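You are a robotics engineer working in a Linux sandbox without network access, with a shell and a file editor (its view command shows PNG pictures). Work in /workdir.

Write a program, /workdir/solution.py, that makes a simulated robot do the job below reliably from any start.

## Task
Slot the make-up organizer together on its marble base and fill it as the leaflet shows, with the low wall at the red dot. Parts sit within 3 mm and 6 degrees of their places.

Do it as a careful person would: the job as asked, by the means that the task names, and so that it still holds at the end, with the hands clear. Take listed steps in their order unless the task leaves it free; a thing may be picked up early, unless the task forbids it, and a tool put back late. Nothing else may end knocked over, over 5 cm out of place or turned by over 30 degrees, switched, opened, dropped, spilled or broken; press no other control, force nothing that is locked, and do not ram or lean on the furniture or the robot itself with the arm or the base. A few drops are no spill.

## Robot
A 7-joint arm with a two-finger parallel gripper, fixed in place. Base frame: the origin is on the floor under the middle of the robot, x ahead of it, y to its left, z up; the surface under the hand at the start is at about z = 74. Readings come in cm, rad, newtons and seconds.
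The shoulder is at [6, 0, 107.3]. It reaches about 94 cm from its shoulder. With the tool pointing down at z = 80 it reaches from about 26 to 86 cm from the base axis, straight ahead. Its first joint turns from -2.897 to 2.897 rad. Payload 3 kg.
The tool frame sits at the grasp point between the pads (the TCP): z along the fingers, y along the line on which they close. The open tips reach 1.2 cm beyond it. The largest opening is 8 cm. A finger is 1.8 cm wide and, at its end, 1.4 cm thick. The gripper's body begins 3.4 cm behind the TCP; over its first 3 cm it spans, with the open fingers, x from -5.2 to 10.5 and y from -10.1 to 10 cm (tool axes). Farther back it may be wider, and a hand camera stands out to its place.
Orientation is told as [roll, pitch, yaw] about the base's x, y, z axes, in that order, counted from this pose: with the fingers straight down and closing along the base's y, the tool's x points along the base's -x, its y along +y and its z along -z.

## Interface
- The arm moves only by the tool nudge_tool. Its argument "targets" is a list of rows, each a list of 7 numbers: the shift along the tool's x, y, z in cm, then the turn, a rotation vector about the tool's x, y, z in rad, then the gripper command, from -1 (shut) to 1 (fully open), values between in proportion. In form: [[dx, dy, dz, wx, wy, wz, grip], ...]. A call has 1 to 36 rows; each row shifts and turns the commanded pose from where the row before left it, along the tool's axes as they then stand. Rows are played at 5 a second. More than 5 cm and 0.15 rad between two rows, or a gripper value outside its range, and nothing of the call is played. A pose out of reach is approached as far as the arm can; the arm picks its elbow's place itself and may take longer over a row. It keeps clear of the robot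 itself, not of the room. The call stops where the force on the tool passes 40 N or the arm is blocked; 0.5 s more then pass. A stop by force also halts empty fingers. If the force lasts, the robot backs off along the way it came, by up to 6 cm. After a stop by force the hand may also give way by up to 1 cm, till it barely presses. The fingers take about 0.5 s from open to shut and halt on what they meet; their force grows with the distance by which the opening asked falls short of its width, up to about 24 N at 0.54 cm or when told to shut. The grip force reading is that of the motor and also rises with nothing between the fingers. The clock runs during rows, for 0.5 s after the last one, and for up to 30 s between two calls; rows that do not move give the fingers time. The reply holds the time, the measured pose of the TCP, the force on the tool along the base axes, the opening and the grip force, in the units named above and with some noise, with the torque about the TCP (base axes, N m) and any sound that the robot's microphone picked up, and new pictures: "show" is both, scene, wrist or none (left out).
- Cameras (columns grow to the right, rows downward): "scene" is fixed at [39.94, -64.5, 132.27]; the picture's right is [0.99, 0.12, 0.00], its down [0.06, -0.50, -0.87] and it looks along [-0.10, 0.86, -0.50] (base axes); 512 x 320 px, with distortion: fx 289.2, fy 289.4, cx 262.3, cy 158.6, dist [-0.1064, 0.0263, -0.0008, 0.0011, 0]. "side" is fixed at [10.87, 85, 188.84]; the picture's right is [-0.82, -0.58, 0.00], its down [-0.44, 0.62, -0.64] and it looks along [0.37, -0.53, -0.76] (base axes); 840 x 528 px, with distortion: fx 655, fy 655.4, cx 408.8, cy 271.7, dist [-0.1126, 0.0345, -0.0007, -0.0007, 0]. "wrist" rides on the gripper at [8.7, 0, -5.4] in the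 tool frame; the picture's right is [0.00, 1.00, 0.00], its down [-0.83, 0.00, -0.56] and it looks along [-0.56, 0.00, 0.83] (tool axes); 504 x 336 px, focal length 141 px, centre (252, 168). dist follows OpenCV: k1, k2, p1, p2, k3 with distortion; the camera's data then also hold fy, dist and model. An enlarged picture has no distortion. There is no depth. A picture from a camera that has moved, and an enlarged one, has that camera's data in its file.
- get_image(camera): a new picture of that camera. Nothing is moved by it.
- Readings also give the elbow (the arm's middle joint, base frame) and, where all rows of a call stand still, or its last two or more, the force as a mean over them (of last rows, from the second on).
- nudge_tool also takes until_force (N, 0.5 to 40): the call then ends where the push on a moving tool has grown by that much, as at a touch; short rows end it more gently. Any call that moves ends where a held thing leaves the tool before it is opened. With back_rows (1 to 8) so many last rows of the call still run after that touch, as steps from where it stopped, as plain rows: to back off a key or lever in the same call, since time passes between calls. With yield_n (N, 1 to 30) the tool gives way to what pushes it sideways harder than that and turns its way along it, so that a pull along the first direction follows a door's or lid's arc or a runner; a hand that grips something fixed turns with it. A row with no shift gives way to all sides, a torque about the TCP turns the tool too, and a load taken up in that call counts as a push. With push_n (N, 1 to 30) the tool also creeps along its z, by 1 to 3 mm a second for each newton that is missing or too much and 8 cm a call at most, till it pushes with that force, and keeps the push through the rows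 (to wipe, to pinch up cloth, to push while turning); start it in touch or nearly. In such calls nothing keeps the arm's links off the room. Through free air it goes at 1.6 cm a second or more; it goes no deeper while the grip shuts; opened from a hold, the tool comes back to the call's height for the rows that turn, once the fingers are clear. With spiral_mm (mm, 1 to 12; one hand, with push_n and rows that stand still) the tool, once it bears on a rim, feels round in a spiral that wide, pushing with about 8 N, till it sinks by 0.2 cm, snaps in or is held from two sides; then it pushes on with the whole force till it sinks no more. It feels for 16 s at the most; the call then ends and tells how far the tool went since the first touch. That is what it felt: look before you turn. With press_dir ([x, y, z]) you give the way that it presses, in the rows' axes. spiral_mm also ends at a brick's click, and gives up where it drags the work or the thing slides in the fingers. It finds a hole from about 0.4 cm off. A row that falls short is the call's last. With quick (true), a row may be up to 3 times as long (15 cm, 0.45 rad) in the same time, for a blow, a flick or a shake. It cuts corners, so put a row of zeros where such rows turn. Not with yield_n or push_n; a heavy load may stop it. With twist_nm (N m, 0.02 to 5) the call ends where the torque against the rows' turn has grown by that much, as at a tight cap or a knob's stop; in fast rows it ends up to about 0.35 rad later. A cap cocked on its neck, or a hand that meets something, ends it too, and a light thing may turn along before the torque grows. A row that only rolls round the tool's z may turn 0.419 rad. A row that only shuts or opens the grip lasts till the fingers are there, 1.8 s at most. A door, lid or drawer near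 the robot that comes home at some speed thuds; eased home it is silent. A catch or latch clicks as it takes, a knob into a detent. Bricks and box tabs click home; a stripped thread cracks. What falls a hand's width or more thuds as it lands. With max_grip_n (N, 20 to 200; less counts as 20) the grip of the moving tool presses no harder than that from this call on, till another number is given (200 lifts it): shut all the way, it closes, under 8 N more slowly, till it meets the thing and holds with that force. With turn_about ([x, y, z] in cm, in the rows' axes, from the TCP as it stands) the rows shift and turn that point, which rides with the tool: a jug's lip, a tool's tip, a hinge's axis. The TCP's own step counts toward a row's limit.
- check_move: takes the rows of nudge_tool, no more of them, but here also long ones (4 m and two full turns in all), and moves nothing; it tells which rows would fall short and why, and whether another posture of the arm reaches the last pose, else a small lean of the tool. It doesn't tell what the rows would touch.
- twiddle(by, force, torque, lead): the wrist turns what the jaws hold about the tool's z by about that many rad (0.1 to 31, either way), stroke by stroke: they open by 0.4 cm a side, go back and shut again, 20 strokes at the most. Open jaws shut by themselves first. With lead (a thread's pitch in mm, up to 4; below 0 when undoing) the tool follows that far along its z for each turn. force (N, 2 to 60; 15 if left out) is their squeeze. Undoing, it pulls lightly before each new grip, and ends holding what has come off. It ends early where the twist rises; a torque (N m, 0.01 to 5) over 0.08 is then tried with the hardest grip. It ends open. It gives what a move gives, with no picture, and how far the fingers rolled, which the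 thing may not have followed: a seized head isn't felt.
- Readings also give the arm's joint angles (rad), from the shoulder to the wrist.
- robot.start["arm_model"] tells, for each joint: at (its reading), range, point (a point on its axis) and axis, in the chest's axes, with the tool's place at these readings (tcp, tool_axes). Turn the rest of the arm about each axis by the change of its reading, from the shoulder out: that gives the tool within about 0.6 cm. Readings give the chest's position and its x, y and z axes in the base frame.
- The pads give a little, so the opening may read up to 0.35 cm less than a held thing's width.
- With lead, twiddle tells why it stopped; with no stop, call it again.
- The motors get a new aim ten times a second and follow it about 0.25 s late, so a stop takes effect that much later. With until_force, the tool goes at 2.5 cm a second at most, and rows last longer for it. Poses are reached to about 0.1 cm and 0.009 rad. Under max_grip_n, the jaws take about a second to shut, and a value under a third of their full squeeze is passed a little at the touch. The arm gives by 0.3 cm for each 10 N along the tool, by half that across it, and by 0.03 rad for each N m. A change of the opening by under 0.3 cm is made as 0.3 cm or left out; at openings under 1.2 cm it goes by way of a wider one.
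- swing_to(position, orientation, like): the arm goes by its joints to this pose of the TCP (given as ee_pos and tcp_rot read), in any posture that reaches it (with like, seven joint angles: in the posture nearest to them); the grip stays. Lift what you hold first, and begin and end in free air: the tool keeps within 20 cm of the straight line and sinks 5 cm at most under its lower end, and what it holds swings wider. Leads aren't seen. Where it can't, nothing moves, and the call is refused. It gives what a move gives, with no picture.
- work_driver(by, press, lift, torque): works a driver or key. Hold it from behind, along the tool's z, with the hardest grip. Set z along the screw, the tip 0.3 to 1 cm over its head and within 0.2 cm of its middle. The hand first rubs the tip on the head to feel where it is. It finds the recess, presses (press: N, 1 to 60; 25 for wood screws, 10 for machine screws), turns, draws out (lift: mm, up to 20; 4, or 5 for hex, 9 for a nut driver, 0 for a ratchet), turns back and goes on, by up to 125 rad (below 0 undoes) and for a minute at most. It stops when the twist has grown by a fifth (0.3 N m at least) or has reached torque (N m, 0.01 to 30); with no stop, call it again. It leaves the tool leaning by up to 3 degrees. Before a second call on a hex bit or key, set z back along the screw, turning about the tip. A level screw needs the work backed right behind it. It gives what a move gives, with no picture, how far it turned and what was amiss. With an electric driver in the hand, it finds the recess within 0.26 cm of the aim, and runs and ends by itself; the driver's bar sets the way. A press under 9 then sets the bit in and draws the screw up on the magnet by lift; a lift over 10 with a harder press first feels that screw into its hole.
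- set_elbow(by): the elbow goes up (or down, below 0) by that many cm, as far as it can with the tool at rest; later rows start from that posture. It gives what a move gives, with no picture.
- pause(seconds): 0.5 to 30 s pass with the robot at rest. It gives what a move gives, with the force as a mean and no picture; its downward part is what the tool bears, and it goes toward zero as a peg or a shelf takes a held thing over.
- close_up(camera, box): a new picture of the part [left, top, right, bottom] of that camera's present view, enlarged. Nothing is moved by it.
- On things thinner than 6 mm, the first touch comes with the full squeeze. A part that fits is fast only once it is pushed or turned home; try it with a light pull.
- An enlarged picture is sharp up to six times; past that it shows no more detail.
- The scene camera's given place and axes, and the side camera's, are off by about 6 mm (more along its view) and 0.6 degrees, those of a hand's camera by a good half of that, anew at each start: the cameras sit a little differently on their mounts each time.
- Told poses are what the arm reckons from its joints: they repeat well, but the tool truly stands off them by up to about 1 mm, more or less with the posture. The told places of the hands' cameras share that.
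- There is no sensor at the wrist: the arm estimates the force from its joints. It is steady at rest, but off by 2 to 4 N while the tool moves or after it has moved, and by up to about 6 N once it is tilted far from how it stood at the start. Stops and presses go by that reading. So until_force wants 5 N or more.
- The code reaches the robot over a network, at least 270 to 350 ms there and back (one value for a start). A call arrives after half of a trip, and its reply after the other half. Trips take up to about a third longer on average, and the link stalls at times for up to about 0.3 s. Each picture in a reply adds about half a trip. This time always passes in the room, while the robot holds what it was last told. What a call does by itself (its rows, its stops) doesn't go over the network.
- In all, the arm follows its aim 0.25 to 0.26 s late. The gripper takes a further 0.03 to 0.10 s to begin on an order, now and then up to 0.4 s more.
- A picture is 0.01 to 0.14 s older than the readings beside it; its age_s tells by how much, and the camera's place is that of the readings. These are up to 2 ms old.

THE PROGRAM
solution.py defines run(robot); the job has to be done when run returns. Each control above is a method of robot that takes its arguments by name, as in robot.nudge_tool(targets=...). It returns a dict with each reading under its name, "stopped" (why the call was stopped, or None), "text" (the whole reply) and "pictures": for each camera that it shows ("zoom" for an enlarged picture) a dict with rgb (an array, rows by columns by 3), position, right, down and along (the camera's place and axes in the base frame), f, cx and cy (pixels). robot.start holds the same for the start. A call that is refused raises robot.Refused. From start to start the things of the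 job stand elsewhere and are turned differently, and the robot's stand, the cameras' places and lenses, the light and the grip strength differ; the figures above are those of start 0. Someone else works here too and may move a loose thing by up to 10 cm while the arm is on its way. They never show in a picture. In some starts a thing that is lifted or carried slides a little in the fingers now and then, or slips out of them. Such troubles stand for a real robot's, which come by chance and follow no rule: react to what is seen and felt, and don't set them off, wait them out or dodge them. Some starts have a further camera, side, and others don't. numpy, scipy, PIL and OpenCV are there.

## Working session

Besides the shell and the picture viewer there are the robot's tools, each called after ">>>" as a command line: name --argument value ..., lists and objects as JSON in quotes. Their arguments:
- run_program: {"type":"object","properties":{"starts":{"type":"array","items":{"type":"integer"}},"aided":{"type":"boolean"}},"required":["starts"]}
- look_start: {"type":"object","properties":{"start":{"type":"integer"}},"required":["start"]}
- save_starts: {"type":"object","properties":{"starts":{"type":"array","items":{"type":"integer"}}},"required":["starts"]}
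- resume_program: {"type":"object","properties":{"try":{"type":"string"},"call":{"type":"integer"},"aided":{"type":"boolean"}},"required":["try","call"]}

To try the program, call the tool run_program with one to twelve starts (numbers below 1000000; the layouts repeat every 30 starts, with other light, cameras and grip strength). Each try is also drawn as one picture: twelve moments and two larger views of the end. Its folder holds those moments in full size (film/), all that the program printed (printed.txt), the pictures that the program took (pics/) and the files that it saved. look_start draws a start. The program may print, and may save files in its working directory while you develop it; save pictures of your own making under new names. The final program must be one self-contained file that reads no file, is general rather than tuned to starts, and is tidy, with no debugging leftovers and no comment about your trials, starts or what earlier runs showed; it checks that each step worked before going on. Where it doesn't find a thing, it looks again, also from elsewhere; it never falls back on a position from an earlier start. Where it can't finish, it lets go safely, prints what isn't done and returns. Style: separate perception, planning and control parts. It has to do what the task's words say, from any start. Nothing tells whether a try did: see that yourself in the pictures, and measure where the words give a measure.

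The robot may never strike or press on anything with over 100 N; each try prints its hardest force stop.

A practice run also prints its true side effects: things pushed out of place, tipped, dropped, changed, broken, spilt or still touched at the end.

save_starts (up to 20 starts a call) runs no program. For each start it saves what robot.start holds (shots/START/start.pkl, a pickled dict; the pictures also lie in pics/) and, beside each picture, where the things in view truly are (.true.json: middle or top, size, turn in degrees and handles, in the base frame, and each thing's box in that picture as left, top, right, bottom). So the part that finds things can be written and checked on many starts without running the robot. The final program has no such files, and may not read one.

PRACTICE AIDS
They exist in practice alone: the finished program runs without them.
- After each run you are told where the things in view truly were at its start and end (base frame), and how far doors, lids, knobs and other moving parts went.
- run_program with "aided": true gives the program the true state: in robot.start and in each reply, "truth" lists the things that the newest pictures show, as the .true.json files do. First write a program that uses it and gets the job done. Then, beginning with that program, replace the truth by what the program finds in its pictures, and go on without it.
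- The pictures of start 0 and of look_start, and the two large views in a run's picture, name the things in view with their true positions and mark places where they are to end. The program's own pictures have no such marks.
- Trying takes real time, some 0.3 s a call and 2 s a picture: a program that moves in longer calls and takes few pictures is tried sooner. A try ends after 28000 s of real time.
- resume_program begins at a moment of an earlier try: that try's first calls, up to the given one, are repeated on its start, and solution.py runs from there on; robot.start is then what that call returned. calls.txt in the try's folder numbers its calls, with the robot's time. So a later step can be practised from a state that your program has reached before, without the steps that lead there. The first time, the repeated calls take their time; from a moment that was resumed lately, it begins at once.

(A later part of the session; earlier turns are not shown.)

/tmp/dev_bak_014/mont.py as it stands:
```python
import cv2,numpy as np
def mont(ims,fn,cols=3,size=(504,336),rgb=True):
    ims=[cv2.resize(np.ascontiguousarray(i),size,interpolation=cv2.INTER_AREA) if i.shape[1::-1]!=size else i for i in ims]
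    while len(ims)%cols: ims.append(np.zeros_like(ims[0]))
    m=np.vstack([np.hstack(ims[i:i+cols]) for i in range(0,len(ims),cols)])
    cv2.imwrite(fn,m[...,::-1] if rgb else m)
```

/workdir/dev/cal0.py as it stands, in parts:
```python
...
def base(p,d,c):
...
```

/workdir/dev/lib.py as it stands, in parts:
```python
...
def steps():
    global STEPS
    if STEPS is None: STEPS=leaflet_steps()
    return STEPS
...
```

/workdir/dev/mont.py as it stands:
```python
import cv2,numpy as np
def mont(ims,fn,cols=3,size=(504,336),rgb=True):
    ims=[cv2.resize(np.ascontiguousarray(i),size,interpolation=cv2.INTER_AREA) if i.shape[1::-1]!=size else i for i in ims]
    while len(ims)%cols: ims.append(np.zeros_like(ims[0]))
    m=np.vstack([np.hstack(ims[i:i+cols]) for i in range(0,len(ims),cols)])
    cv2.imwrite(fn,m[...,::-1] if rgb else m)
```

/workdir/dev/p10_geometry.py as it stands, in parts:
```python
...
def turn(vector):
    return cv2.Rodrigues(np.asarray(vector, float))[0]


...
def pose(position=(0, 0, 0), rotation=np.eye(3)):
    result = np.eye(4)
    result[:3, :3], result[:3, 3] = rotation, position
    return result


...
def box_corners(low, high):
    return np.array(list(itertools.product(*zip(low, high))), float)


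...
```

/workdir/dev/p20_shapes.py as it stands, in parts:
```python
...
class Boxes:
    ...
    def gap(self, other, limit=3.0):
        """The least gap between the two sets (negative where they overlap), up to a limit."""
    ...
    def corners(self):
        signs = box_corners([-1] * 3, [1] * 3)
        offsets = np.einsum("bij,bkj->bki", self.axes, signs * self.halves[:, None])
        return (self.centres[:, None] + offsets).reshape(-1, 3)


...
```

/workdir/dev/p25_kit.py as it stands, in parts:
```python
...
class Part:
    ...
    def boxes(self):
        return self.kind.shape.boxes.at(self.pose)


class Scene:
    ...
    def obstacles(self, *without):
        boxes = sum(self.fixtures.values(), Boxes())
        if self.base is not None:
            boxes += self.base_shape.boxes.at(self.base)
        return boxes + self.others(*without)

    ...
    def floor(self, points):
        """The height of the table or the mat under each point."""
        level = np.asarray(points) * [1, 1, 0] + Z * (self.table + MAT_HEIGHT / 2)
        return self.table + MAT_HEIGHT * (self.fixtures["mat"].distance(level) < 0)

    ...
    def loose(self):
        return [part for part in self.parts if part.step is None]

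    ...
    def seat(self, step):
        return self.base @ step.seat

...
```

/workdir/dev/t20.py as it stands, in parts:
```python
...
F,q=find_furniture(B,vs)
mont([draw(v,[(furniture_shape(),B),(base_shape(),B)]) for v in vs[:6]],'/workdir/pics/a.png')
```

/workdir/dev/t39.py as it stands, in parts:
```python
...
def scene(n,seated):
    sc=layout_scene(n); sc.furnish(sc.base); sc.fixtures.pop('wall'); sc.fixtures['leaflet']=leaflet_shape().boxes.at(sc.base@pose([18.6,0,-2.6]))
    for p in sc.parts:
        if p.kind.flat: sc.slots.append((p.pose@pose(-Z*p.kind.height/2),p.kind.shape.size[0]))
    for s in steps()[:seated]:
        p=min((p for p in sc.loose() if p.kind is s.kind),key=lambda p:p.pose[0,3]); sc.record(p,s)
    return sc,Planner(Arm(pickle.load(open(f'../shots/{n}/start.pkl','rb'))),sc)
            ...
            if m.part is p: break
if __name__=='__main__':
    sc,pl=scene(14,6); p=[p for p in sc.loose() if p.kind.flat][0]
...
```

```bash
cd /workdir/dev; cat p75_survey.py p50_arm.py
```

```text
# ======================================================================================
# Control: travelling and looking
# ======================================================================================

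class Scout:
    """Takes the camera about and keeps the scene up to date."""

    def __init__(self, hand, planner, steps):
        self.hand, self.planner, self.scene, self.steps = hand, planner, planner.scene, steps
        self.last_seen = []  # where parts went missing
        self.rounds = 0

    def travel(self, posture):
        """Goes to a posture, keeping the hand and what it holds clear of everything."""
        hand, obstacles = self.hand, self.scene.obstacles(self.hand.held)
        for _ in range(5):
            way = self.planner.route(hand.joints, posture, hand.load, obstacles)
            if way is None:
                LOG('  no route', hand.tool[:3, 3])  #DEV
                hand.shift(self.planner.escape(hand.joints, hand.load, obstacles), 1.0,
                           until_force=12)
                continue
            missed = next((q for q in way if not hand.swing(q)), None)
            if missed is None:
                return
            if hand.stopped:
                raise Trouble("the arm was stopped on its way")
            self.planner.refused.append(missed)
            if missed is posture:
                break
        raise Trouble("the arm found no way")

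    def go_to(self, T, like):
        """Travels to a pose of the tool, in a posture like the given one."""
        posture, _ = self.planner.posture(T, self.scene.obstacles(self.hand.held), like, 8)
        if posture is None:
            raise Trouble("a pose is out of reach")
        self.travel(posture)
        shift, angle = gap_between(self.hand.tool, T)
        if (shift > 0.4 or angle > 0.03) and not self.hand.glide(T, 1.0, until_force=12):
            raise Trouble("the hand met something")
        self.hand.rest()

    def look(self, target, offset, points, swivel=0.0):
        """The view of these points from about this offset from a target, if it can be had."""
        posture = self.planner.viewpoint(self.hand.camera.mount, target, target + offset,
                                         self.hand.joints, swivel)
        if posture is None:
            LOG('  no viewpoint', target, offset)  #DEV
            return []
        self.travel(posture)
        self.hand.rest()
        return [self.hand.picture(points)]

    def look_around(self, target, radius):
        """Views of a place from three sides, which differ from call to call."""
        self.rounds += 1
        bearing = math.atan2(target[1], target[0]) + 0.4 * (self.rounds % 3 - 1)
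        points = target + box_corners([-radius, -radius, -2], [radius, radius, 6])
        scale = np.clip(0.55 + 0.025 * radius, 0.75, 1.05)
        offsets = scale * np.array([[-15, -14, 32], [-15, 14, 32], [3, 0, 35]]) @ turn(Z * bearing).T
        return sum((self.look(target, offset, points) for offset in offsets), [])

    def find_base(self):
        """Finds the base, and with it the camera's true place on the hand and its tint."""
        hand, scene = self.hand, self.scene
        for y in (8, -20, 36, 0, 20):
            target = np.array([62, y, scene.table])
            views = self.look(target, [-14, 0, 42], target + box_corners([-32, -38, 0], [28, 38, 0]))
            if not views:
                continue
            T, share = best_fit(scene.base_shape, [spot_base(views[0], scene.table)], views,
                                expectation([2, 2, 0.05, 0.002, 0.002, 0.1]), [1, 0.6, 0.3, 0.2], Boxes())
            LOG('spotted', T[:3, 3], '%.2f' % share)  #DEV
            if share < 0.25:
                continue
            fingers = [hand.picture(apply(hand.tool, box_corners(
                [-0.5, side * 3.8, -0.9], [1.2, side * 5.8, 1.5])), 288) for side in (1, -1)]
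            outline, close = apply(T, box_corners([-9, -12, -2], [9, 12, 0])), []
            for offset, swivel in (([-3, 0, 27], 0), ([-17, 0, 22], 0),
                                   ([-4, -13, 24], 1.1), ([-4, 13, 24], -1.1)):
                close += self.look(T[:3, 3], offset, outline, swivel)
            T, share = calibrate_wrist(hand.camera, scene.base_shape, T, close,
                                       finger_shape(hand.opening), fingers,
                                       [1, 0.7, 0.5, 0.3, 0.2, 0.1, 0.06, 0.06])
            LOG('base', T[:3, 3], '%.2f' % share, twist_between(np.eye(4), hand.camera.error))  #DEV
            if share > 0.4 and len(close) > 2:
                scene.base, hand.camera.cast = T, colour_cast(T, close)
                return views
            hand.camera.error = np.eye(4)
        raise Trouble("the base was not found")

    def find_walls(self, furniture):
        scene, views = self.scene, []
        centre = apply(furniture, np.mean(RACK_SLOTS, 0) + 3 * Z)
        for offset in ([-18, -3, 24], [-5, -14, 24], [2, -2, 26], [-16, 10, 24], [-10, -6, 28]):
            near = self.look(centre, offset, centre + box_corners([-14, -8, -3], [2, 8, 4]))
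            if near:
                views += near + [self.hand.picture(centre + box_corners([2, -11, -3], [15, 11, 4]))]
            if len(views) >= 6:
                kinds = [step.kind for step in self.steps if step.kind.flat]
                found = find_walls(kinds, furniture, views, scene.obstacles())
                if len(found) == len(kinds):
                    break
        if len(views) >= 6:
            for kind, T in ((sighting.kind, sighting.pose) for sighting in found):
                scene.parts.append(Part(kind, T))
                scene.slots.append((T @ pose(-Z * kind.height / 2), kind.shape.size[0]))
            LOG('walls', *['%s %.2f %.2f' % (s.kind.name[0], s.colour, s.edges) for s in found])  #DEV

    def zones(self, rows):
        return [apply(self.scene.base, [x, y, 0]) for k, y in enumerate(rows)
                for x in (-19, 16)[::1 - k % 2 * 2]]

    def survey(self):
        """Finds everything on the table, keeping high till that is done."""
        scene = self.scene
        views = self.find_base()
        scene.furnish(scene.base)
        scene.fixtures["leaflet"] = leaflet_shape().boxes.grown([3, 6, 1]).at(
            scene.base @ pose([19, 0, -2.6]))
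        outline, from_room = apply(scene.base, box_corners([-11, -14, -2], [11, 14, 0])), []
        for zone in self.zones((-2, -40)):
            views += self.look_around(zone, 19)
            from_room.append(self.hand.room_picture(outline))
        DUMP('cal', base=scene.base, views=from_room + [self.hand.room_picture(apply(scene.base, box_corners([-15, -39, -2], [17, 39, 0])))])  #DEV
        self.room_share = calibrate_fixed(self.hand.room_camera, scene.base_shape, scene.base, from_room, Boxes())
        self.hand.room_camera.cast = colour_cast(scene.base, from_room)
        LOG('room %.2f' % self.room_share, twist_between(np.eye(4), self.hand.room_camera.error)); SHOW('room', from_room, [(scene.base_shape, scene.base)])  #DEV
        furniture, share = find_furniture(scene.base, views)
        scene.furnish(furniture)
        leaflet, seen = find_leaflet(furniture, views)
        LOG('furniture', twist_between(scene.base, furniture), '%.2f' % share, 'leaflet', twist_between(furniture, leaflet), '%.2f' % seen)  #DEV
        if seen > 0.25:
            scene.fixtures["leaflet"] = leaflet_shape().boxes.at(leaflet)
        self.find_walls(furniture)
        self.collect(views, *scene.region(apply(scene.base, [0, -20, 0]), 45))

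    def missing(self):
        kinds = [step.kind for step in self.steps]
        for part in self.scene.parts:
            kinds.remove(part.kind)
        return kinds

    def add(self, sighting):
        LOG('  found', sighting.kind.name, sighting.pose[:3, 3], 'tilt %.0f c%.2f e%.2f' % (math.degrees(tilt_of(sighting.pose)), sighting.colour, sighting.edges))  #DEV
        self.scene.parts.append(Part(sighting.kind, sighting.pose))

    def collect(self, views, low, high):
        """Adds the missing parts that these views show in a region, or in their places."""
        scene = self.scene
        for step in self.steps:
            if step.kind in self.missing() and scene.open_for(step):
                for sighting in find_seated(step, views, scene):
                    self.add(sighting)
        while True:
            kinds = self.missing()
            found = (find_parts([kind for kind in kinds if not kind.flat], views, scene, low, high)
                     or find_fallen_wall([kind for kind in kinds if kind.flat], views, scene, low, high))
            if not found:
                break
            for sighting in found:
                self.add(sighting)
        scene.take_stock(self.steps)

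    def lose(self, part):
        LOG('  lost', part.kind.name, part.pose[:3, 3])  #DEV
        self.scene.parts.remove(part)
        self.last_seen.append(part.pose[:3, 3])

    def review(self, views, near=()):
        """Measures anew the parts that the views show well, and drops those that have gone.

        Walls and seated parts need a close look, unless they have plainly moved.
        """
        scene = self.scene
        for part in list(scene.parts):
            if part is self.hand.held or scene.locked(part):
                continue
            cover, guided = scene.obstacles(part), part.step or part.kind.flat
            clear = clear_views(part, views, cover, 0.12 if part.step else 0.4)
            if len(clear) < 2:
                continue
            sighting = sight_again(part, clear, scene)
            if guided and part not in near and not plainly_moved(part, sighting, clear, cover):
                continue
            LOG('  review', part.kind.name, 'c%.2f e%.2f' % (sighting.colour, sighting.edges), twist_between(part.pose, sighting.pose))  #DEV
            if not (sighting.convincing or sighting.possible and guided):
                self.lose(part)
            elif not (part.step and scene.in_place(part.kind, sighting.pose, part.step)):
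                if part.step: LOG('  unseated', part.kind.name)  #DEV
                part.pose, part.step = sighting.pose, None
        scene.take_stock(self.steps)

    def examine(self, place, radius=10):
        """Has a close look from three sides at the parts around a place."""
        views = self.look_around(place, radius)
        SHOW('examine', views, [(p.kind.shape, p.pose) for p in self.scene.parts if p.boxes.distance(place) < radius - 2])  #DEV
        self.review(views, [part for part in self.scene.parts
                            if part.boxes.distance(place) < radius - 2])

    def search(self):
        """Looks for missing parts: where they were last seen, then all over the table."""
        places = [(place, radius) for radius in (13, 21) for place in self.last_seen]
        known = list(self.scene.parts)
        for place, radius in places + [(zone, 19) for zone in self.zones((-40, -2, 38))]:
            if not self.missing():
                break
            place = np.r_[place[:2], self.scene.table + 3]
            views = self.look_around(place, radius)
            SHOW('search', views, [])  #DEV
            self.review(views)
            self.collect(views, *self.scene.region(place, radius + 4))
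        self.last_seen = []
        for part in [part for part in self.scene.parts if part not in known]:
            self.examine(part.pose[:3, 3], 12)
# ======================================================================================
# Planning: the arm's kinematics
# ======================================================================================

def _about(axis, angles):
    """Rotation matrices about the y (1) or z (2) axis, for an array of angles."""
    angles = np.asarray(angles, float)
    i, j = (axis + 1) % 3, (axis + 2) % 3
    R = np.zeros(angles.shape + (3, 3))
    R[..., axis, axis] = 1
    R[..., i, i] = R[..., j, j] = np.cos(angles)
    R[..., j, i] = np.sin(angles)
    R[..., i, j] = -R[..., j, i]
    return R


class Arm:
    """Closed-form kinematics of the seven joints, and balls that cover the links."""

    UPPER = np.array([8.25, 0, 31.6])
    FORE = np.array([-8.25, 0, 38.4])
    WRIST = np.array([-8.8, 0, 0])
    HAND = np.array([0, 0, 20.7])
    # Balls as x, y, z, radius: in the frames after the fourth, fifth and sixth joint.
    BALLS = (
        np.array([[0, -4, 0, 7], [0, 4, 0, 7], [-8.25, 0, 6, 6.5], [-8.25, 0, 12, 6.2]]),
        np.array([[0, 0, -22, 6], [0, 4, -17, 5.2], [0, 8, -12, 3.8], [0, 9, -7, 3.8],
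                  [0, 8.5, 0, 5.2], [0, 4, 0, 5.6]]),
        np.array([[0, 0, 0, 4.9], [-4.4, 0, 0, 4.9], [-8.8, 0, 1, 5], [-8.8, 0, -4, 5],
                  [-8.8, 0, 5.5, 4.8]]),
    )

    def __init__(self, start):
        model = start["arm_model"]
        self.shoulder = np.array(start["chest position"]) + model["point"][0]
        self.low, self.high = np.array(model["range"]).T

    def _frames(self, q):
        q = np.asarray(q, float)
        R3 = _about(2, q[..., 0]) @ _about(1, q[..., 1]) @ _about(2, q[..., 2])
        R4 = R3 @ _about(1, q[..., 3])
        R5 = R4 @ _about(2, q[..., 4])
        R6 = R5 @ _about(1, q[..., 5])
        elbow = self.shoulder + R3 @ self.UPPER
        wrist = elbow + R4 @ self.FORE
        return (elbow, R4), (wrist, R5), (wrist, R6)

    def tool(self, q):
        """The tool's pose at these joint angles."""
        wrist, R6 = self._frames(q)[2]
        return pose(wrist + R6 @ (self.WRIST + self.HAND), R6 @ _about(2, q[6]))

    def balls(self, q):
        """Centres and radii of the balls that cover the elbow, forearm and wrist."""
        centres = [origin[..., None, :] + local[:, :3] @ np.swapaxes(R, -1, -2)
                   for (origin, R), local in zip(self._frames(q), self.BALLS)]
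        return np.concatenate(centres, axis=-2), np.concatenate(self.BALLS)[:, 3]

    def may_reach(self, T):
        """A quick test that rules out poses beyond the stretched arm."""
        offset = (T[:3, 3] - self.shoulder) @ T[:3, :3] - self.HAND
        wrist = math.hypot(math.hypot(*offset[:2]) + self.WRIST[0], offset[2])
        return wrist < np.linalg.norm(self.UPPER) + np.linalg.norm(self.FORE) - 0.4

    def postures(self, T):
        """All sampled postures that put the tool at T, as rows of joint angles."""
        q7 = np.arange(self.low[6], self.high[6], 0.04)
        R6 = T[:3, :3] @ _about(2, -q7)
        reach = T[:3, 3] - R6 @ (self.WRIST + self.HAND) - self.shoulder
        upper, fore = np.linalg.norm(self.UPPER), np.linalg.norm(self.FORE)
        cosine = ((reach ** 2).sum(1) - upper ** 2 - fore ** 2) / (2 * upper * fore)
        near = np.abs(cosine) < 1
        if not near.any():
            return np.zeros((0, 7))
        q7, R6, reach = q7[near], R6[near], reach[near]
        q4 = self.straight + np.arccos(cosine[near])
        in4 = _about(1, -q4) @ self.UPPER + self.FORE
        in6 = times(np.swapaxes(R6, 1, 2), reach)
        ratio = in4[:, 2] / np.hypot(in6[:, 0], in6[:, 2])
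        solvable = np.abs(ratio) < 1
        found = []
        for sign in (1, -1):
            q6 = sign * np.arccos(np.clip(ratio, -1, 1)) - np.arctan2(in6[:, 0], in6[:, 2])
            q6 = (q6 + 1.5) % math.tau - 1.5
            in5 = times(_about(1, q6), in6)
            q5 = np.arctan2(in4[:, 1], in4[:, 0]) - np.arctan2(in5[:, 1], in5[:, 0])
            q5 = (q5 + math.pi) % math.tau - math.pi
            R3 = R6 @ _about(1, -q6) @ _about(2, -q5) @ _about(1, -q4)
            for side in (1, -1):
                q1 = np.arctan2(side * R3[:, 1, 2], side * R3[:, 0, 2])
                q2 = side * np.arccos(np.clip(R3[:, 2, 2], -1, 1))
                q3 = np.arctan2(side * R3[:, 2, 1], -side * R3[:, 2, 0])
                found.append(np.c_[q1, q2, q3, q4, q5, q6, q7][solvable])
        found = np.concatenate(found)
        return found[((found > self.low) & (found < self.high)).all(1)]

    @property
    def straight(self):
        """The elbow's angle at full stretch."""
        return math.atan2(self.UPPER[0], self.UPPER[2]) - math.atan2(self.FORE[0], self.FORE[2])
```

```bash
cd /workdir/dev; sleep 240; cat mc_a.txt mc_b.txt
```

```text
0 L25 7 dark holder [ -3. -16.] 3s seat
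1 L14 14 orange lipstick [ -9. -13.] 0s seat
2 L25 7 dark holder [ -3. -18.] 1s > seat
3 L24 2 low wall [-12.  -4.] 43s > > seat~
4 L21 16 teal brush [10.  1.] 41s FAIL
5 L20 12 pale holder [  1. -14.] 6s >~ seat
6 L13 15 purple lipstick [  1. -27.] 1s seat
7 L28 7 dark holder [-13.   5.] 2s seat
8 L21 9 bottle [ 11. -18.] 0s seat
9 L12 14 orange lipstick [10. -5.] 2s seat
10 L23 16 teal brush [ -0. -18.] 6s > seat
11 L4 3 pink wall [ -6. -14.] 20s >~ > seat
12 L18 7 dark holder [-19.   4.] 1s seat
13 L26 14 orange lipstick [-26.  -9.] 1s seat
14 L4 13 red lipstick [ -5. -26.] 1s seat
15 L27 9 bottle [  4. -22.] 0s seat
16 L16 16 teal brush [12. -5.] 31s FAIL
17 L22 13 red lipstick [  3. -16.] 4s > seat
18 L26 11 pale holder [  6. -19.] 1s seat
19 L17 12 pale holder [11. -1.] 4s > seat
20 L26 8 dark holder [-14. -33.] 0s seat
21 L9 11 pale holder [  2. -20.] 2s > seat
22 L23 10 pale holder [-13.  11.] 1s seat
23 L1 9 bottle [ -5. -15.] 3s >~ seat
24 L11 9 bottle [  9. -17.] 2s >~ seat
25 L15 4 pink wall [-12.   8.] 5s > seat
26 L25 14 orange lipstick [-19. -25.] 1s seat
27 L0 9 bottle [  9. -18.] 1s seat
28 L19 13 red lipstick [  5. -13.] 7s >~ seat
29 L28 1 medium wall [13. -3.] 22s FAIL
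30 L3 6 pink wall [-20.   3.] 14s > seat~
40 L16 10 pale holder [-12.  -5.] 1s seat
41 L19 16 teal brush [  1. -14.] 2s seat
42 L2 11 pale holder [ -3. -16.] 3s seat
43 L15 7 dark holder [-13. -15.] 1s seat
44 L20 3 pink wall [-11.   6.] 15s > > seat
45 L27 16 teal brush [13.  1.] 29s FAIL
46 L15 15 purple lipstick [-12.   9.] 7s > seat
47 L2 10 pale holder [-21.   4.] 3s seat
48 L3 11 pale holder [-11.   5.] 6s > seat
49 L1 10 pale holder [ -6. -15.] 1s seat
50 L23 11 pale holder [ -2. -17.] 1s seat
51 L11 16 teal brush [13. -1.] 39s FAIL
52 L28 17 yellow brush [  8. -20.] 2s seat
53 L22 0 tall wall [13.  1.] 20s FAIL
54 L9 6 pink wall [-14.   8.] 23s > > > > seat~
55 L28 13 red lipstick [ -5. -21.] 1s seat
56 L11 10 pale holder [-10. -15.] 1s seat
57 L1 8 dark holder [  7. -16.] 4s > seat
58 L15 8 dark holder [ -7. -16.] 0s seat
59 L23 17 yellow brush [ 11. -15.] 1s seat
60 L5 9 bottle [ -5. -30.] 5s >~ seat
61 L12 10 pale holder [-10. -13.] 1s seat
62 L13 17 yellow brush [ -4. -19.] 20s >~ seat
63 L13 16 teal brush [  8. -19.] 11s > seat
64 L15 16 teal brush [10.  6.] 34s FAIL
```

```bash
cd /workdir/dev; cat p35_scene.py p40_find.py p42_walls.py
```

```text
def plan_view(view, z, low, high, cell):
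    """The picture laid flat on a level: rows run along x, columns along y."""
    xs, ys = (np.arange(a, b, cell) for a, b in zip(low, high))
    grid = np.stack(np.meshgrid(xs, ys, [z], indexing="ij"), -1)[:, :, 0]
    pixels = view.project(grid)[0]
    return sample(view.rgb, pixels).astype("f4"), view.contains(pixels), grid


def spot_base(view, table, cell=0.3):
    """The likeliest pose of the base: a bright slab with three dark grooves and a red dot."""
    flat, seen, grid = plan_view(view, table + MAT_HEIGHT + BASE_HEIGHT,
                                 view.eye[:2] - 50, view.eye[:2] + 50, cell)
    light = np.log(flat.mean(2) + 15)
    light[~seen] = np.median(light[seen])
    detail = cv2.GaussianBlur(light, (0, 0), 1.0) - cv2.GaussianBlur(light, (0, 0), 6.0)
    redness = cv2.GaussianBlur(np.log((flat[..., 0] + 15) / (flat[..., 1] + 15)), (0, 0), 1.0)
    ticks = np.arange(-50, 51) * cell
    offsets = np.stack(np.meshgrid(ticks, ticks, [0], indexing="ij"), -1)[:, :, 0]
    found = []
    for yaw in np.arange(0, math.pi, math.pi / 45):
        R = turn(Z * yaw)
        x, y, _ = np.moveaxis(np.abs(offsets @ R), 2, 0)
        groove = (y < 9.8) & (np.minimum(x, np.abs(x - PITCH)) < 0.3)
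        drawing = ((x < 8) & (y < 11)) - 1.5 * groove.astype("f4")
        drawing = cv2.GaussianBlur(drawing, (0, 0), 1.0) - cv2.GaussianBlur(drawing, (0, 0), 6.0)
        scores = cv2.matchTemplate(detail, drawing.astype("f4"), cv2.TM_CCORR_NORMED)
        row, column = np.add(np.unravel_index(scores.argmax(), scores.shape), 50)
        ends = [np.round([row, column] - sign * 6.95 / cell * R[:2, 0]).astype(int)
                for sign in (1, -1)]
        if redness[tuple(ends[1])] > redness[tuple(ends[0])]:
            R = turn(Z * (yaw + math.pi))
        found.append((scores.max(), pose(grid[row, column], R)))
    return max(found, key=lambda item: item[0])[1]


def calibrate_wrist(camera, base, T, views, fingers, finger_views, reaches):
    """Finds the camera's true place on the hand together with the base's pose."""
    information = np.zeros((12, 12))
    information[:6, :6] = expectation([0.25, 0.25, 0.4] + [0.005] * 3)
    information[6:, 6:] = expectation([3, 3, 0.3, 0.002, 0.002, 0.2])
    expected = T
    for reach in reaches:
        rows, matches = [], []
        for view in views + finger_views:
            on_base = view in views
            tool = view.told @ inverse(camera.told_mount)
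            match = (EdgeMatch(base, T, view, view.robot, reach) if on_base else
                     EdgeMatch(fingers, tool, view, Boxes(), reach))
            if match.count:
                of_camera = -match.rows(view.eye) @ np.kron(np.eye(2), view.pose[:3, :3])
                rows.append(np.c_[of_camera, match.rows(T[:3, 3]) * on_base])
                matches.append(match)
        pull = information @ np.r_[-twist_between(np.eye(4), camera.error),
                                   twist_between(T, expected)]
        step = robust_step(np.concatenate(rows), matches, information, pull)
        camera.error = camera.error @ twisted(np.eye(4), step[:6])
        T = twisted(T, step[6:])
    return T, float(np.concatenate([match.hits() for match in matches]).mean())
# ======================================================================================
# Perception: finding parts by their colours, wherever and however they lie
# ======================================================================================

# log(red / green) and log(green / blue) against the marble, and log brightness
PALETTE = {
    "white": (0, 0, 5.0), "mat": (-0.15, -0.18, 4.5), "black": (0.05, 0.03, 3.6),
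    "hole": (0.2, 0.26, 3.5), "pale": (0.15, 0.24, 4.7), "dark": (0.25, 0.18, 4.15),
    "peach": (0.2, 0.18, 4.8), "pink": (0.29, 0.02, 4.7), "red": (1.05, -0.22, 4.2),
    "orange": (0.58, 0.45, 4.5), "purple": (0.42, -0.55, 4.3), "gold": (0.1, 0.6, 4.1),
    "yellow": (0.17, 0.9, 4.6), "teal": (-0.8, -0.05, 4.4),
}
COLOURS = list(PALETTE)
WOODS = ("pale", "dark", "peach")  # these look alike
PLAIN = ("white", "hole", "gold")  # these are no help in spotting a part


def tints(rgb):
    """The coordinates of pixels in which the palette is given."""
    red, green, blue = np.moveaxis(np.log(np.asarray(rgb, "f4") + 8), -1, 0)
    return np.stack([red - green, green - blue, (red + green + blue) / 3], -1)


def likeness(view):
    """For each colour of the palette, how well each pixel suits it: 1 for the best one."""
    if view.likeness is None:
        values = tints(cv2.GaussianBlur(view.rgb, (0, 0), 1.0)) - view.camera.cast.astype("f4")
        scores = []
        for *chroma, light in PALETTE.values():
            depth, hue = math.hypot(*chroma), math.atan2(chroma[1], chroma[0])
            sigmas = np.array([0.035 + 0.22 * depth, 0.035 + 0.07 * depth, 0.45])
            offsets = cv2.transform(values - np.float32([*chroma, light]),
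                                    turn(-Z * hue) / sigmas[:, None])
            scores.append(-2 * np.log1p(cv2.transform(offsets ** 2, np.full((1, 3), 0.2)))
                          - 0.3 * math.log(sigmas.prod()))
        scores = np.array(scores, "f4")
        view.likeness = (255 * np.exp(scores - np.maximum(scores.max(0), -1.5))).astype("u1")
    return view.likeness


def suits(view, rays, colours):
    """How well what lies along rays (by axis first) suits these colours, and whether it shows."""
    x, y, depth = np.tensordot(view.pose[:3, :3].T.astype("f4"), rays, 1)
    scale = np.float32(view.f) / np.maximum(depth, 0.1)
    column, row = (values * scale + np.float32(centre + 0.5)
                   for values, centre in zip((x, y), view.centre))
    height, width = view.rgb.shape[:2]
    inside = (column > 0) & (column < width) & (row > 0) & (row < height)
    pixels = (row.astype("i4") * width + column.astype("i4")) * inside
    return likeness(view).take(pixels + colours * height * width) / np.float32(255), inside


class Skin:
    """A sample of the coloured points of a shape."""

    def __init__(self, shape, count=260):
        chosen = np.random.default_rng(0).permutation(len(shape.skin))[:count]
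        self.shape, self.points = shape, shape.skin[chosen, 0]
        self.normals = shape.skin[chosen, 1] * len(shape.skin) / len(chosen)
        self.colours = np.array([COLOURS.index(shape.colours[i]) for i in chosen])
        self.cues = {colour: self.spine(colour) for colour in dict.fromkeys(shape.colours)
                     if colour not in PLAIN}

    def spine(self, colour):
        """Points along the middle of what has this colour."""
        points = self.points[self.colours == COLOURS.index(colour)]
        low, high = points.min(0), points.max(0)
        half = np.eye(3)[(high - low).argmax()] * ((high - low).max() / 2 - 1)
        count = 1 + int(half.max() / 0.9)
        return (low + high) / 2 + np.linspace(-half, half, count) * (count > 1)

    def areas(self, poses, views, hiding=None):
        """For each pose, the area that shows with the right colour, and all the area that shows."""
        rotations = poses[:, :3, :3].transpose(1, 0, 2)
        points = (rotations @ self.points.T + poses[:, :3, 3].T[..., None]).astype("f4")
        normals = (rotations @ self.normals.T).astype("f4")
        total = np.zeros((2, len(poses)))
        for view in views:
            rays = points - view.eye.astype("f4")[:, None, None]
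            right, shown = suits(view, rays, self.colours)
            if hiding is not None:
                shown &= ~(hiding + view.robot).hide(points.reshape(3, -1).T, view.eye)
            area = np.maximum(-(rays * normals).sum(0), 0) / np.sqrt((rays ** 2).sum(0)) * shown
            total += (area * right).sum(1), area.sum(1)
        return total

    def merits(self, poses, views):
        right, shown = self.areas(poses, views)
        return right - 0.5 * shown

    def share(self, T, views, cover):
        """The share of the visible skin that has the right colour, and that skin's area."""
        own = self.shape.boxes.grown(-0.15).at(T)
        right, shown = self.areas(T[None], views, cover + own)[:, 0]
        return right / max(shown, 1e-6), shown


def colour_blobs(colours, views, cover, low, high, radius, count):
    """Points in a region that have one of these colours from every side, the best first."""
    ticks = [np.arange(a, b, 1.0) for a, b in zip(low, high)]
    grid = np.stack(np.meshgrid(*ticks, indexing="ij"), -1)
    points = grid.reshape(-1, 3)
    values, seen = [], []
    for view in views:
        right, inside = suits(view, (points - view.eye).T.astype("f4"), np.unique(colours)[:, None])
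        values.append(right.max(0))
        seen.append(inside)
    values, seen = np.array(values), np.array(seen)
    likely = np.flatnonzero(((values > 0.5) & seen).sum(0) >= 2)
    likely = likely[cover.distance(points[likely]) > 0.6 * (radius - 1)]
    for view, row in zip(views, seen):
        row[likely] &= ~(cover + view.robot).hide(points[likely], view.eye)
    scores = np.zeros(len(points))
    scores[likely] = ((values * seen).sum(0) / (seen.sum(0) + 0.5))[likely] ** 2
    scores = scores.reshape(grid.shape[:3])
    scores = (ndimage.gaussian_filter(scores, 0.45 * radius)
              - 1.5 * ndimage.gaussian_filter(scores, radius + 1.5)).ravel()
    blobs = []
    while len(blobs) < count and scores.max() > 0.06:
        blobs.append(points[scores.argmax()])
        scores[np.linalg.norm(points - blobs[-1], axis=1) < radius + 2.5] = 0
    return blobs


def align_skin(skin, T, views, sigmas, rounds=6):
    """Moves a pose to where the skin best covers its colours, by a narrowing random search."""
    rng, sigmas = np.random.default_rng(1), np.array(sigmas, float)
    for _ in range(rounds):
        twists = rng.normal(size=(90, 6)) * sigmas
        poses = np.tile(T, (len(twists), 1, 1))
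        poses[:, :3, :3] = Rotation.from_rotvec(twists[:, 3:]).as_matrix() @ T[:3, :3]
        poses[:, :3, 3] += twists[:, :3]
        elite = twists[np.argsort(-skin.merits(poses, views))[:12]]
        T = twisted(T, elite.mean(0))
        sigmas = 0.5 * sigmas + 0.5 * np.sqrt((elite ** 2).mean(0))
    return T


@dataclass
class Sighting:
    kind: Kind
    pose: np.ndarray
    colour: float  # the share of its skin that has the right colour
    edges: float  # the share of its edges that were found
    evidence: float  # how much of the pictures it explains

    @property
    def convincing(self):
        return self.colour > 0.35 and self.edges > 0.36 and self.colour + self.edges > 1.1

    @property
    def possible(self):
        """Enough for a part that was there a moment ago, in whatever light."""
        return self.edges > 0.33 and (self.colour > 0.2 or self.kind.flat)


def rate(kind, T, views, cover):
    """How well the pictures bear out a pose."""
    colour, area = kind.skin.share(T, views, cover)
    hits = edge_hits(kind.shape, T, views, cover)
    evidence = 0.3 * area * (colour - 0.5) + kind.shape.spacing * (hits - 0.35).sum()
    return Sighting(kind, T, colour, hits.sum() / max(len(hits), 1), evidence / len(views))


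def judge(kind, T, views, cover):
    """Rates a pose; a holder is turned over if its hole says so."""
    found = rate(kind, T, views, cover)
    if kind.hollow:
        over = rate(kind, T @ pose(rotation=turn(X * math.pi)), views, cover)
        if over.evidence > found.evidence + 0.6 * np.sign(T[2, 2] + 0.5):
            return over
    return found


def views_of(point, views, cover, count=5):
    """The sharpest views that show a point."""
    chosen = [view for view in views if view.contains(view.project(point)[0], 6)
              and not (cover + view.robot).hide(point[None], view.eye)[0]]
    return sorted(chosen, key=lambda view: np.linalg.norm(view.eye - point) / view.f)[:count]


LEVEL = [0.7, 0.7, 0.05, 0.004, 0.004, 0.14]  # how unsure the pose of a part on the flat is
ANYHOW = [0.6, 0.6, 0.6, 0.14, 0.14, 0.14]


def sight(kind, T, views, cover):
    """Fits a part that is roughly at T: first as lying level there, then as lying anyhow."""
    found = []
    for sigmas in (LEVEL, ANYHOW):
        fitted = align_skin(kind.skin, T, views, sigmas) if found else T
        fitted = fit_edges(kind.shape, fitted, views, expectation(sigmas), [0.7, 0.5, 0.35], cover)
        fitted = fit_edges(kind.shape, fitted, views, expectation([0.4] * 3 + [0.1] * 3),
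                           [0.35, 0.25, 0.15, 0.12], cover)
        found.append(judge(kind, fitted, views, cover))
        if found[0].edges > 0.62 or found[0].colour < 0.5:
            break
    return max(found, key=lambda sighting: sighting.evidence)


def sightings_at(point, cues, views, cover, floor):
    """The ways in which a part could lie at a point; a cue is a kind and its colour there."""
    views = views_of(point, views, cover)
    if len(views) < 2:
        return []
    guesses = []
    for kind, colour in cues:
        for stance in (turn(X * math.pi / 2 * k) for k in range(3)):
            turns = len(kind.symmetries) if abs(stance[2, 2]) > 0.5 else 1
            rotations = [turn(Z * yaw) @ stance for yaw in np.arange(0, math.tau / turns, 0.262)]
            poses = np.array([pose(point + offset - R @ spot, R) for R in rotations
                              for spot in kind.skin.cues[colour] for offset in (0 * X, X, -X, Y, -Y)])
            heights, lowest = poses[:, 2, 3], floor + np.abs(stance[2]) @ kind.shape.size / 2
            poses[:, 2, 3] = np.where(heights < lowest + 2.5, lowest, heights)
            T = align_skin(kind.skin, poses[kind.skin.merits(poses, views).argmax()], views, LEVEL)
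            if kind.shape.boxes.at(T).gap(cover) > -1.5 - kind.sunk:
                guesses.append((kind.skin.merits(T[None], views)[0], kind, T))
    least = 0.6 * max([merit for merit, _, _ in guesses] + [0])
    return [sight(kind, T, views, cover) for merit, kind, T in guesses if merit > least]


def find_parts(kinds, views, scene, low, high):
    """Looks in a region for as many parts of each kind as the list names."""
    families, found, wanted = {}, [], list(kinds)
    for kind in kinds:
        for colour in kind.skin.cues:
            families.setdefault("wood" if colour in WOODS else colour, []).append((kind, colour))
    sightings, cover = [], scene.obstacles()
    for name, members in families.items():
        cues = list(dict.fromkeys(members))
        for point in colour_blobs([COLOURS.index(colour) for _, colour in members], views, cover,
                                  low, high, 2.4 if name == "wood" else 1.0, len(members) + 5):
            sightings += sightings_at(point, cues, views, cover, scene.floor(point))
    for sighting in sorted(sightings, key=lambda sighting: -sighting.evidence):
        boxes = sighting.kind.shape.boxes.at(sighting.pose)
        slack = sighting.kind.sunk + 0.55
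        if sighting.convincing and sighting.kind in wanted and -slack < boxes.gap(cover) < 0.6:
            wanted.remove(sighting.kind)
            found.append(sighting)
            cover += boxes
        elif sighting.edges > .36 and boxes.gap(cover) > -slack:  #DEV
            LOG('  rejected', sighting.kind.name, sighting.pose[:3, 3], '%.2f %.2f gap %.2f' % (sighting.colour, sighting.edges, boxes.gap(cover)))  #DEV
    return found
# ======================================================================================
# Perception: finding a wall that has fallen, by its long straight edges
# ======================================================================================

class Clues:
    """The edges in a view that border on some colour and belong to nothing that is known."""

    def __init__(self, view, colour, outlines, scene):
        self.view = view
        products, grain = view.tensor(0.7)
        xx, xy, yy = np.moveaxis(products, 2, 0)
        coloured = cv2.blur(likeness(view)[COLOURS.index(colour)], (3, 3))
        wanted = cv2.dilate(coloured, np.ones((7, 7))) / np.float32(255)
        pixels = np.indices(wanted.shape)[::-1, 2::4, 2::4].transpose(1, 2, 0)
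        far = (view.eye + 99 * view.rays(pixels)).reshape(-1, 3)
        printed = scene.fixtures["leaflet"].only([0]).hide(far, view.eye).reshape(pixels.shape[:2])
        wanted *= cv2.resize(1 - 0.7 * printed.astype("f4"), wanted.shape[::-1])
        cover, unknown = scene.obstacles().grown(-0.15), np.ones_like(wanted)
        for shape, T in outlines:
            points, tangents = visible_edges(shape, T, view, cover)
            ends = view.project(points[:, None] + tangents[:, None] * [[-0.25], [0.25]])[0]
            cv2.polylines(unknown, np.round(ends).astype("i4"), False, 0.35, 3)
        wanted *= unknown
        sure = wanted * np.clip((np.sqrt((xx + yy) / grain) - 1.5) / 4, 0, 1) / (xx + yy + 1e-6)
        self.field = cv2.GaussianBlur(np.dstack([sure * (xx - yy), sure * 2 * xy]), (0, 0), 1.3)

    def along(self, pixels, ways):
        """How well the picture bears out edges that run so through pixels: from -1 to 1."""
        x, y = np.moveaxis(unit(ways), -1, 0)
        cos, sin = np.moveaxis(sample(self.field, pixels), -1, 0)
        return cos * (y * y - x * x) - 2 * sin * x * y

    def support(self, points, tangents):
        pixels = self.view.project(points)[0]
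        return self.along(pixels, self.view.project(points + 0.01 * tangents)[0] - pixels)

    def lines(self):
        """The rays to both ends of each straight edge."""
        found = cv2.createLineSegmentDetector().detect(self.view.rgb[..., 1].copy())[0]
        ends = np.zeros((1, 2, 2)) if found is None else found.reshape(-1, 2, 2)
        spans = ends[:, 1:] - ends[:, :1]
        merits = (self.along(ends[:, :1] + np.linspace(0, 1, 9)[:, None] * spans, spans).mean(1)
                  * np.linalg.norm(spans[:, 0], axis=1))
        return self.view.rays(ends[np.argsort(-merits)[:40]])


def straight_edges(clues, cover, low, high, count=14):
    """Straight edges in a region, as poses with x along them."""
    ends = []
    for (eye, rays), (other_eye, others) in itertools.permutations(
            [(clue.view.eye, clue.lines()) for clue in clues], 2):
        planes = np.cross(others[:, 0], others[:, 1])
        depths = (planes @ (other_eye - eye)) / (rays @ planes.T + 1e-12)
        ends.append(eye + (depths.transpose(0, 2, 1)[..., None] * rays[:, None]).reshape(-1, 2, 3))
    ends = np.concatenate(ends)
    middles, spans = ends.mean(1), ends[:, 1] - ends[:, 0]
    lengths = np.linalg.norm(spans, axis=1)
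    likely = (((middles > low - Z) & (middles < high)).all(1) & (lengths > 3) & (lengths < 20)
              & (np.abs(spans[:, 2]) < 0.6 * lengths))
    middles, ways = middles[likely], unit(spans[likely])
    if not len(ways):
        return []
    points = middles[:, None] + np.linspace(-6, 6, 13)[:, None] * ways[:, None]
    support = np.mean([clue.support(points, ways[:, None]) for clue in clues], 0)
    scores = (support * (cover.distance(points) > 0.2)).mean(1)
    edges = []
    while len(edges) < count and scores.max() > 0.03:
        middle, way = middles[scores.argmax()], ways[scores.argmax()]
        across = unit(np.cross(Z, way))
        edges.append(pose(middle, np.c_[way, across, np.cross(way, across)]))
        for clue in clues:  # other guesses at the same edge lie in one plane with it and the eye
            offsets = (points[:, [0, -1]] - middle) @ unit(np.cross(way, clue.view.eye - middle))
            scores[np.abs(offsets).max(1) < 0.6] *= 0.5 ** (1 / len(clues))
        scores[np.linalg.norm(np.cross(points - middle, way), axis=2).max(1) < 1.0] = 0
    return edges


def wall_along(kind, edge, clues, cover):
    """The likeliest poses of a wall that has its top or its bottom along an edge."""
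    points, tangents = kind.shape.edges[:, 0], kind.shape.edges[:, 1]
    outline = np.flatnonzero((points[:, 1] > 0) & (np.abs(tangents[:, 1]) < 0.5))[::4]
    lengthwise = np.flatnonzero(np.abs(tangents[:, 0]) > 0.9)
    half, poses = kind.shape.size[0] / 2, []
    for rim, yaw in itertools.product((np.argmin, np.argmax), (0, math.pi)[:2 // len(kind.symmetries)]):
        point, way = kind.shape.edges[lengthwise[rim(points[lengthwise, 2])], :2]
        own = inverse(pose((point - way * point[0] / way[0]) * [1, 0, 1], np.c_[way, Y, np.cross(way, Y)]))
        rolled = [pose(rotation=turn(X * roll) @ turn(Z * yaw)) @ own for roll in np.arange(0, math.tau, 0.1)]
        slid = [edge @ pose(X * slide) for slide in np.arange(2 - half, half - 2, 0.35)]
        poses.append((np.array(slid)[:, None] @ rolled).reshape(-1, 4, 4))
    poses = np.concatenate(poses)
    poses = poses[cover.distance(poses[:, :3, 3]) > 0]
    turned = poses[:, :3, :3].transpose(0, 2, 1)
    lines = points[outline] * [1, 0, 1] @ turned + poses[:, None, :3, 3], tangents[outline] @ turned
    scores = np.mean([clue.support(*lines).mean(1) for clue in clues], 0)
    best = np.argsort(-scores)[:200]
    right, shown = kind.skin.areas(poses[best], [clue.view for clue in clues])
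    guesses = sorted(zip(scores[best] * right / (shown + 1), poses[best]), key=lambda guess: -guess[0])
    return itertools.islice(((score, kind, T) for score, T in guesses
                             if -1.3 < kind.shape.boxes.at(T).gap(cover) < 0.8), 2)


def find_fallen_wall(kinds, views, scene, low, high):
    """The best sighting, if there is one, of a wall of one of these kinds in a region."""
    if not kinds or len(views) < 2:
        return []
    cover, outlines, guesses = scene.obstacles(), scene.outlines(), []
    for kind in dict.fromkeys(kinds):
        clues = [Clues(view, kind.shape.colours[0], outlines, scene) for view in views]
        for edge in straight_edges(clues, cover, low, high):
            guesses += wall_along(kind, edge, clues, cover)
    turns = [pose(side * WALL / 2 * Y, turn(X * over)) for side in (1, -1) for over in (0, math.pi)]
    sightings = [refit(kind, T @ turned, views, cover, [0.3, 0.2, 0.3, 0.06, 0.03, 0.03])
                 for _, kind, T in sorted(guesses, key=lambda guess: -guess[0])[:6]
                 for turned in turns]
    best = max((sighting for sighting in sightings
                if -1.3 < sighting.kind.shape.boxes.at(sighting.pose).gap(cover) < 0.8),
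               key=lambda sighting: sighting.evidence, default=None)
    if best: LOG('  fallen', best.kind.name, best.pose[:3, 3], 'tilt %.0f c%.2f e%.2f gap %.2f' % (math.degrees(tilt_of(best.pose)), best.colour, best.edges, best.kind.shape.boxes.at(best.pose).gap(cover)))  #DEV
    return [best] if best and best.convincing and best.edges > 0.45 else []
```

```bash
cd /workdir/dev; sleep 100; tail -n 9 mc_a.txt; tail -n 15 mc_b.txt; cat t42.py; cat t44.py; tail -n 12 lib.py
```

```text
31 L16 15 purple lipstick [ 10. -32.] 30s FAIL
32 L26 4 pink wall [-13.   7.] 11s >~ seat
33 L26 12 pale holder [14. -6.] 2s seat
34 L1 0 tall wall [30. 28.] 8s FAIL
35 L3 9 bottle [-20.  -4.] 0s seat
36 L11 5 pink wall [13.  4.] 13s FAIL
37 L4 9 bottle [ -7. -17.] 1s > seat
38 L7 14 orange lipstick [-13. -18.] 0s seat
39 L29 14 orange lipstick [-22.   6.] 1s seat
65 L5 1 medium wall [11.  0.] 38s FAIL
66 L28 15 purple lipstick [ -9. -12.] 0s seat
67 L23 12 pale holder [ 14. -17.] 2s seat
68 L14 14 orange lipstick [  0. -18.] 0s seat
69 L1 16 teal brush [ -1. -16.] 1s seat
70 L19 11 pale holder [  0. -23.] 3s >~ seat
71 L28 7 dark holder [-11.  -6.] 0s seat
72 L28 13 red lipstick [ -6. -31.] 1s > seat
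73 L24 14 orange lipstick [-12.   3.] 5s > seat
74 L5 14 orange lipstick [ 15. -18.] 1s seat
75 L19 6 pink wall [-13.   8.] 28s pale> >~ > seat
76 L16 12 pale holder [ 10. -22.] 3s seat
77 L1 11 pale holder [ 13. -20.] 4s > seat
78 L21 12 pale holder [  2. -19.] 7s >~ seat
79 L3 15 purple lipstick [ -2. -14.] 0s seat
from t39 import *
for run,n,k in (('021',205,0),('021',187,1)):
    sc,_,D=drop_scene(n,run,'s*noway.pkl',k); pl=Planner(Arm(pickle.load(open(f'../shots/{n%30}/start.pkl','rb'))),sc)
    step=next(s for s in steps() if not sc.seated(s)); t0=time.time(); m=pl.next_move(*steps()[steps().index(step):]); print(n,"%.0fs"%(time.time()-t0),m and ((m.part.pose[:3,3],m.result[:3,3],m.start,m.end[:3,3],m.cost) if isinstance(m,Push) else (m.part.kind.name,m.step is not None)))
F=pickle.load(open('fallen.pkl','rb'))
for n in (4,14):
    sc,kind,D=drop_scene(n); T,Ps=F[n]; p=Part(kind,T); sc.parts.append(p); pl=Planner(Arm(pickle.load(open(f'../shots/{n}/start.pkl','rb'))),sc)
    t0=time.time(); m=pl.shoving(p);  print(n,'%.0fs'%(time.time()-t0),m and (m.part.pose[:3,3],m.result[:3,3],m.start,m.end[:3,3],m.cost))
from t39 import *
sc,_,D=drop_scene(187,'021','s*noway.pkl',1); pl=Planner(Arm(pickle.load(open(f'../shots/7/start.pkl','rb'))),sc)
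sc.parts=[p for p in sc.parts if 'red' not in p.kind.name]; p=[p for p in sc.loose() if 'pale' in p.kind.name][0]; play(sc,pl,p)
    for d in D['views']:
        cam=Camera.__new__(Camera); cam.told_mount,cam.error,cam.cast=d['mount'],d['error'],d['cast']
        v=View.__new__(View); v.rgb=cv2.imdecode(d['rgb'],1); v.camera=cam; v.f=d['f']; v.centre=d['centre']; v.told=d['told']; v.robot=Boxes(**d['robot']); v.likeness=None; v._tensors={}; out.append(v)
    D['views']=out
    if 'cover' in D: D['cover']=Boxes(**D['cover'])
    return D
def drop_scene(n,run='017',pat='d*_drop.pkl',k=0):
    D=undump(sorted(glob.glob(f'/workdir/runs/{run}_start{n}/{pat}'))[k]); sc=Scene(D['table']); sc.base=D['base']; sc.fixtures={k:Boxes(**v) for k,v in D['fixtures'].items()}; sc.slots=D['slots']
    K={s.kind.name:s.kind for s in steps()}
    for name,T,k in D['parts']:
        p=Part(K[name],T); p.step=None if k is None else steps()[k]; sc.parts.append(p)
    return sc,K[D['kind']],D
```

```bash
cd /workdir/dev; export OMP_NUM_THREADS=1 OPENBLAS_NUM_THREADS=1; cat > t45.py <<'EOF'
from t39 import *
import lib
lib.LOG=lambda *a:None
def make(seed):
    rng=np.random.default_rng(seed); n=int(rng.integers(30)); k=int(rng.choice([0,1,2,3,4,5,6]+list(range(7,18))*2))
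    sc,pl=scene(n,k); step=steps()[k]; kind=step.kind
    p=min((p for p in sc.loose() if p.kind is kind),key=lambda p:np.hypot(*p.pose[:2,3]))
    src=p.pose[:3,3]; 
    for q in sc.loose():
        if q.kind is kind and q is not p: sc.parts.remove(q)
    while True:
        u=rng.uniform(.3,1); c=src*(1-u)+sc.seat(step)[:3,3]*u+rng.normal(0,5,3); c[2]=sc.floor(c)
        st=pose(Z*kind.height/2) if (not kind.flat and not kind.round and rng.random()<.25) else kind.lying
        p.pose=pose(c,turn(Z*rng.uniform(0,7)))@st
        if p.boxes.gap(sc.obstacles(p))>-.15 and (sc.floor(p.boxes.corners())==c[2]).mean()>.6: break
    return sc,pl,p,step
def topview(sc,p,extra=()):
    im=np.full((500,420,3),255,np.uint8); o=sc.base[:3,3]
    def dr(b,col):
        for c,a,h in zip(b.centres,b.axes,b.halves):
            P=c+box_corners(-h,h)@a.T; u=np.c_[210-(P[:,1]-o[1]+10)*5,250-(P[:,0]-o[0])*5]
            cv2.polylines(im,[cv2.convexHull(u.astype('i4'))],True,col,1)
    dr(sc.obstacles(p),(0,0,0)); dr(p.boxes,(0,0,255))
    for b in extra: dr(b,(255,0,0))
    return im
if __name__=='__main__':
    ims=[]
    for s in (4,16,45,51,64,29,53,36,65,31):
        sc,pl,p,step=make(s); ims.append(topview(sc,p)); cv2.putText(ims[-1],'%d %s %s'%(s,p.kind.name,sc.base[:2,3].round()),(5,20),0,.6,(0,0,0))
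    cv2.imwrite('/workdir/pics/a.png',np.vstack([np.hstack(ims[:5]),np.hstack(ims[5:])])[:, :])
EOF
python3 t45.py; python3 t42.py
```

```text
205 30s (array([65.22,  2.25, 76.07]), array([64.68, -1.71, 75.66]), array([[-0.13, -0.99,  0.  , 65.66],
       [-0.99,  0.13,  0.  ,  5.53],
       [ 0.  ,  0.  , -1.  , 76.66],
       [ 0.  ,  0.  ,  0.  ,  1.  ]]), array([64.99,  0.58, 76.66]), np.float64(0.5964979935846524))
  blockers ['red lipstick']
187 14s ('red lipstick', False)
4 1s None
14 2s (array([82.46, 15.68, 75.73]), array([80.66, 19.26, 76.  ]), array([[-0.82, -0.45,  0.35, 85.39],
       [-0.41,  0.89,  0.18,  8.82],
       [-0.39,  0.  , -0.92, 77.8 ],
       [ 0.  ,  0.  ,  0.  ,  1.  ]]), array([85.16,  9.27, 77.8 ]), np.float64(0.8549215352273773))
```

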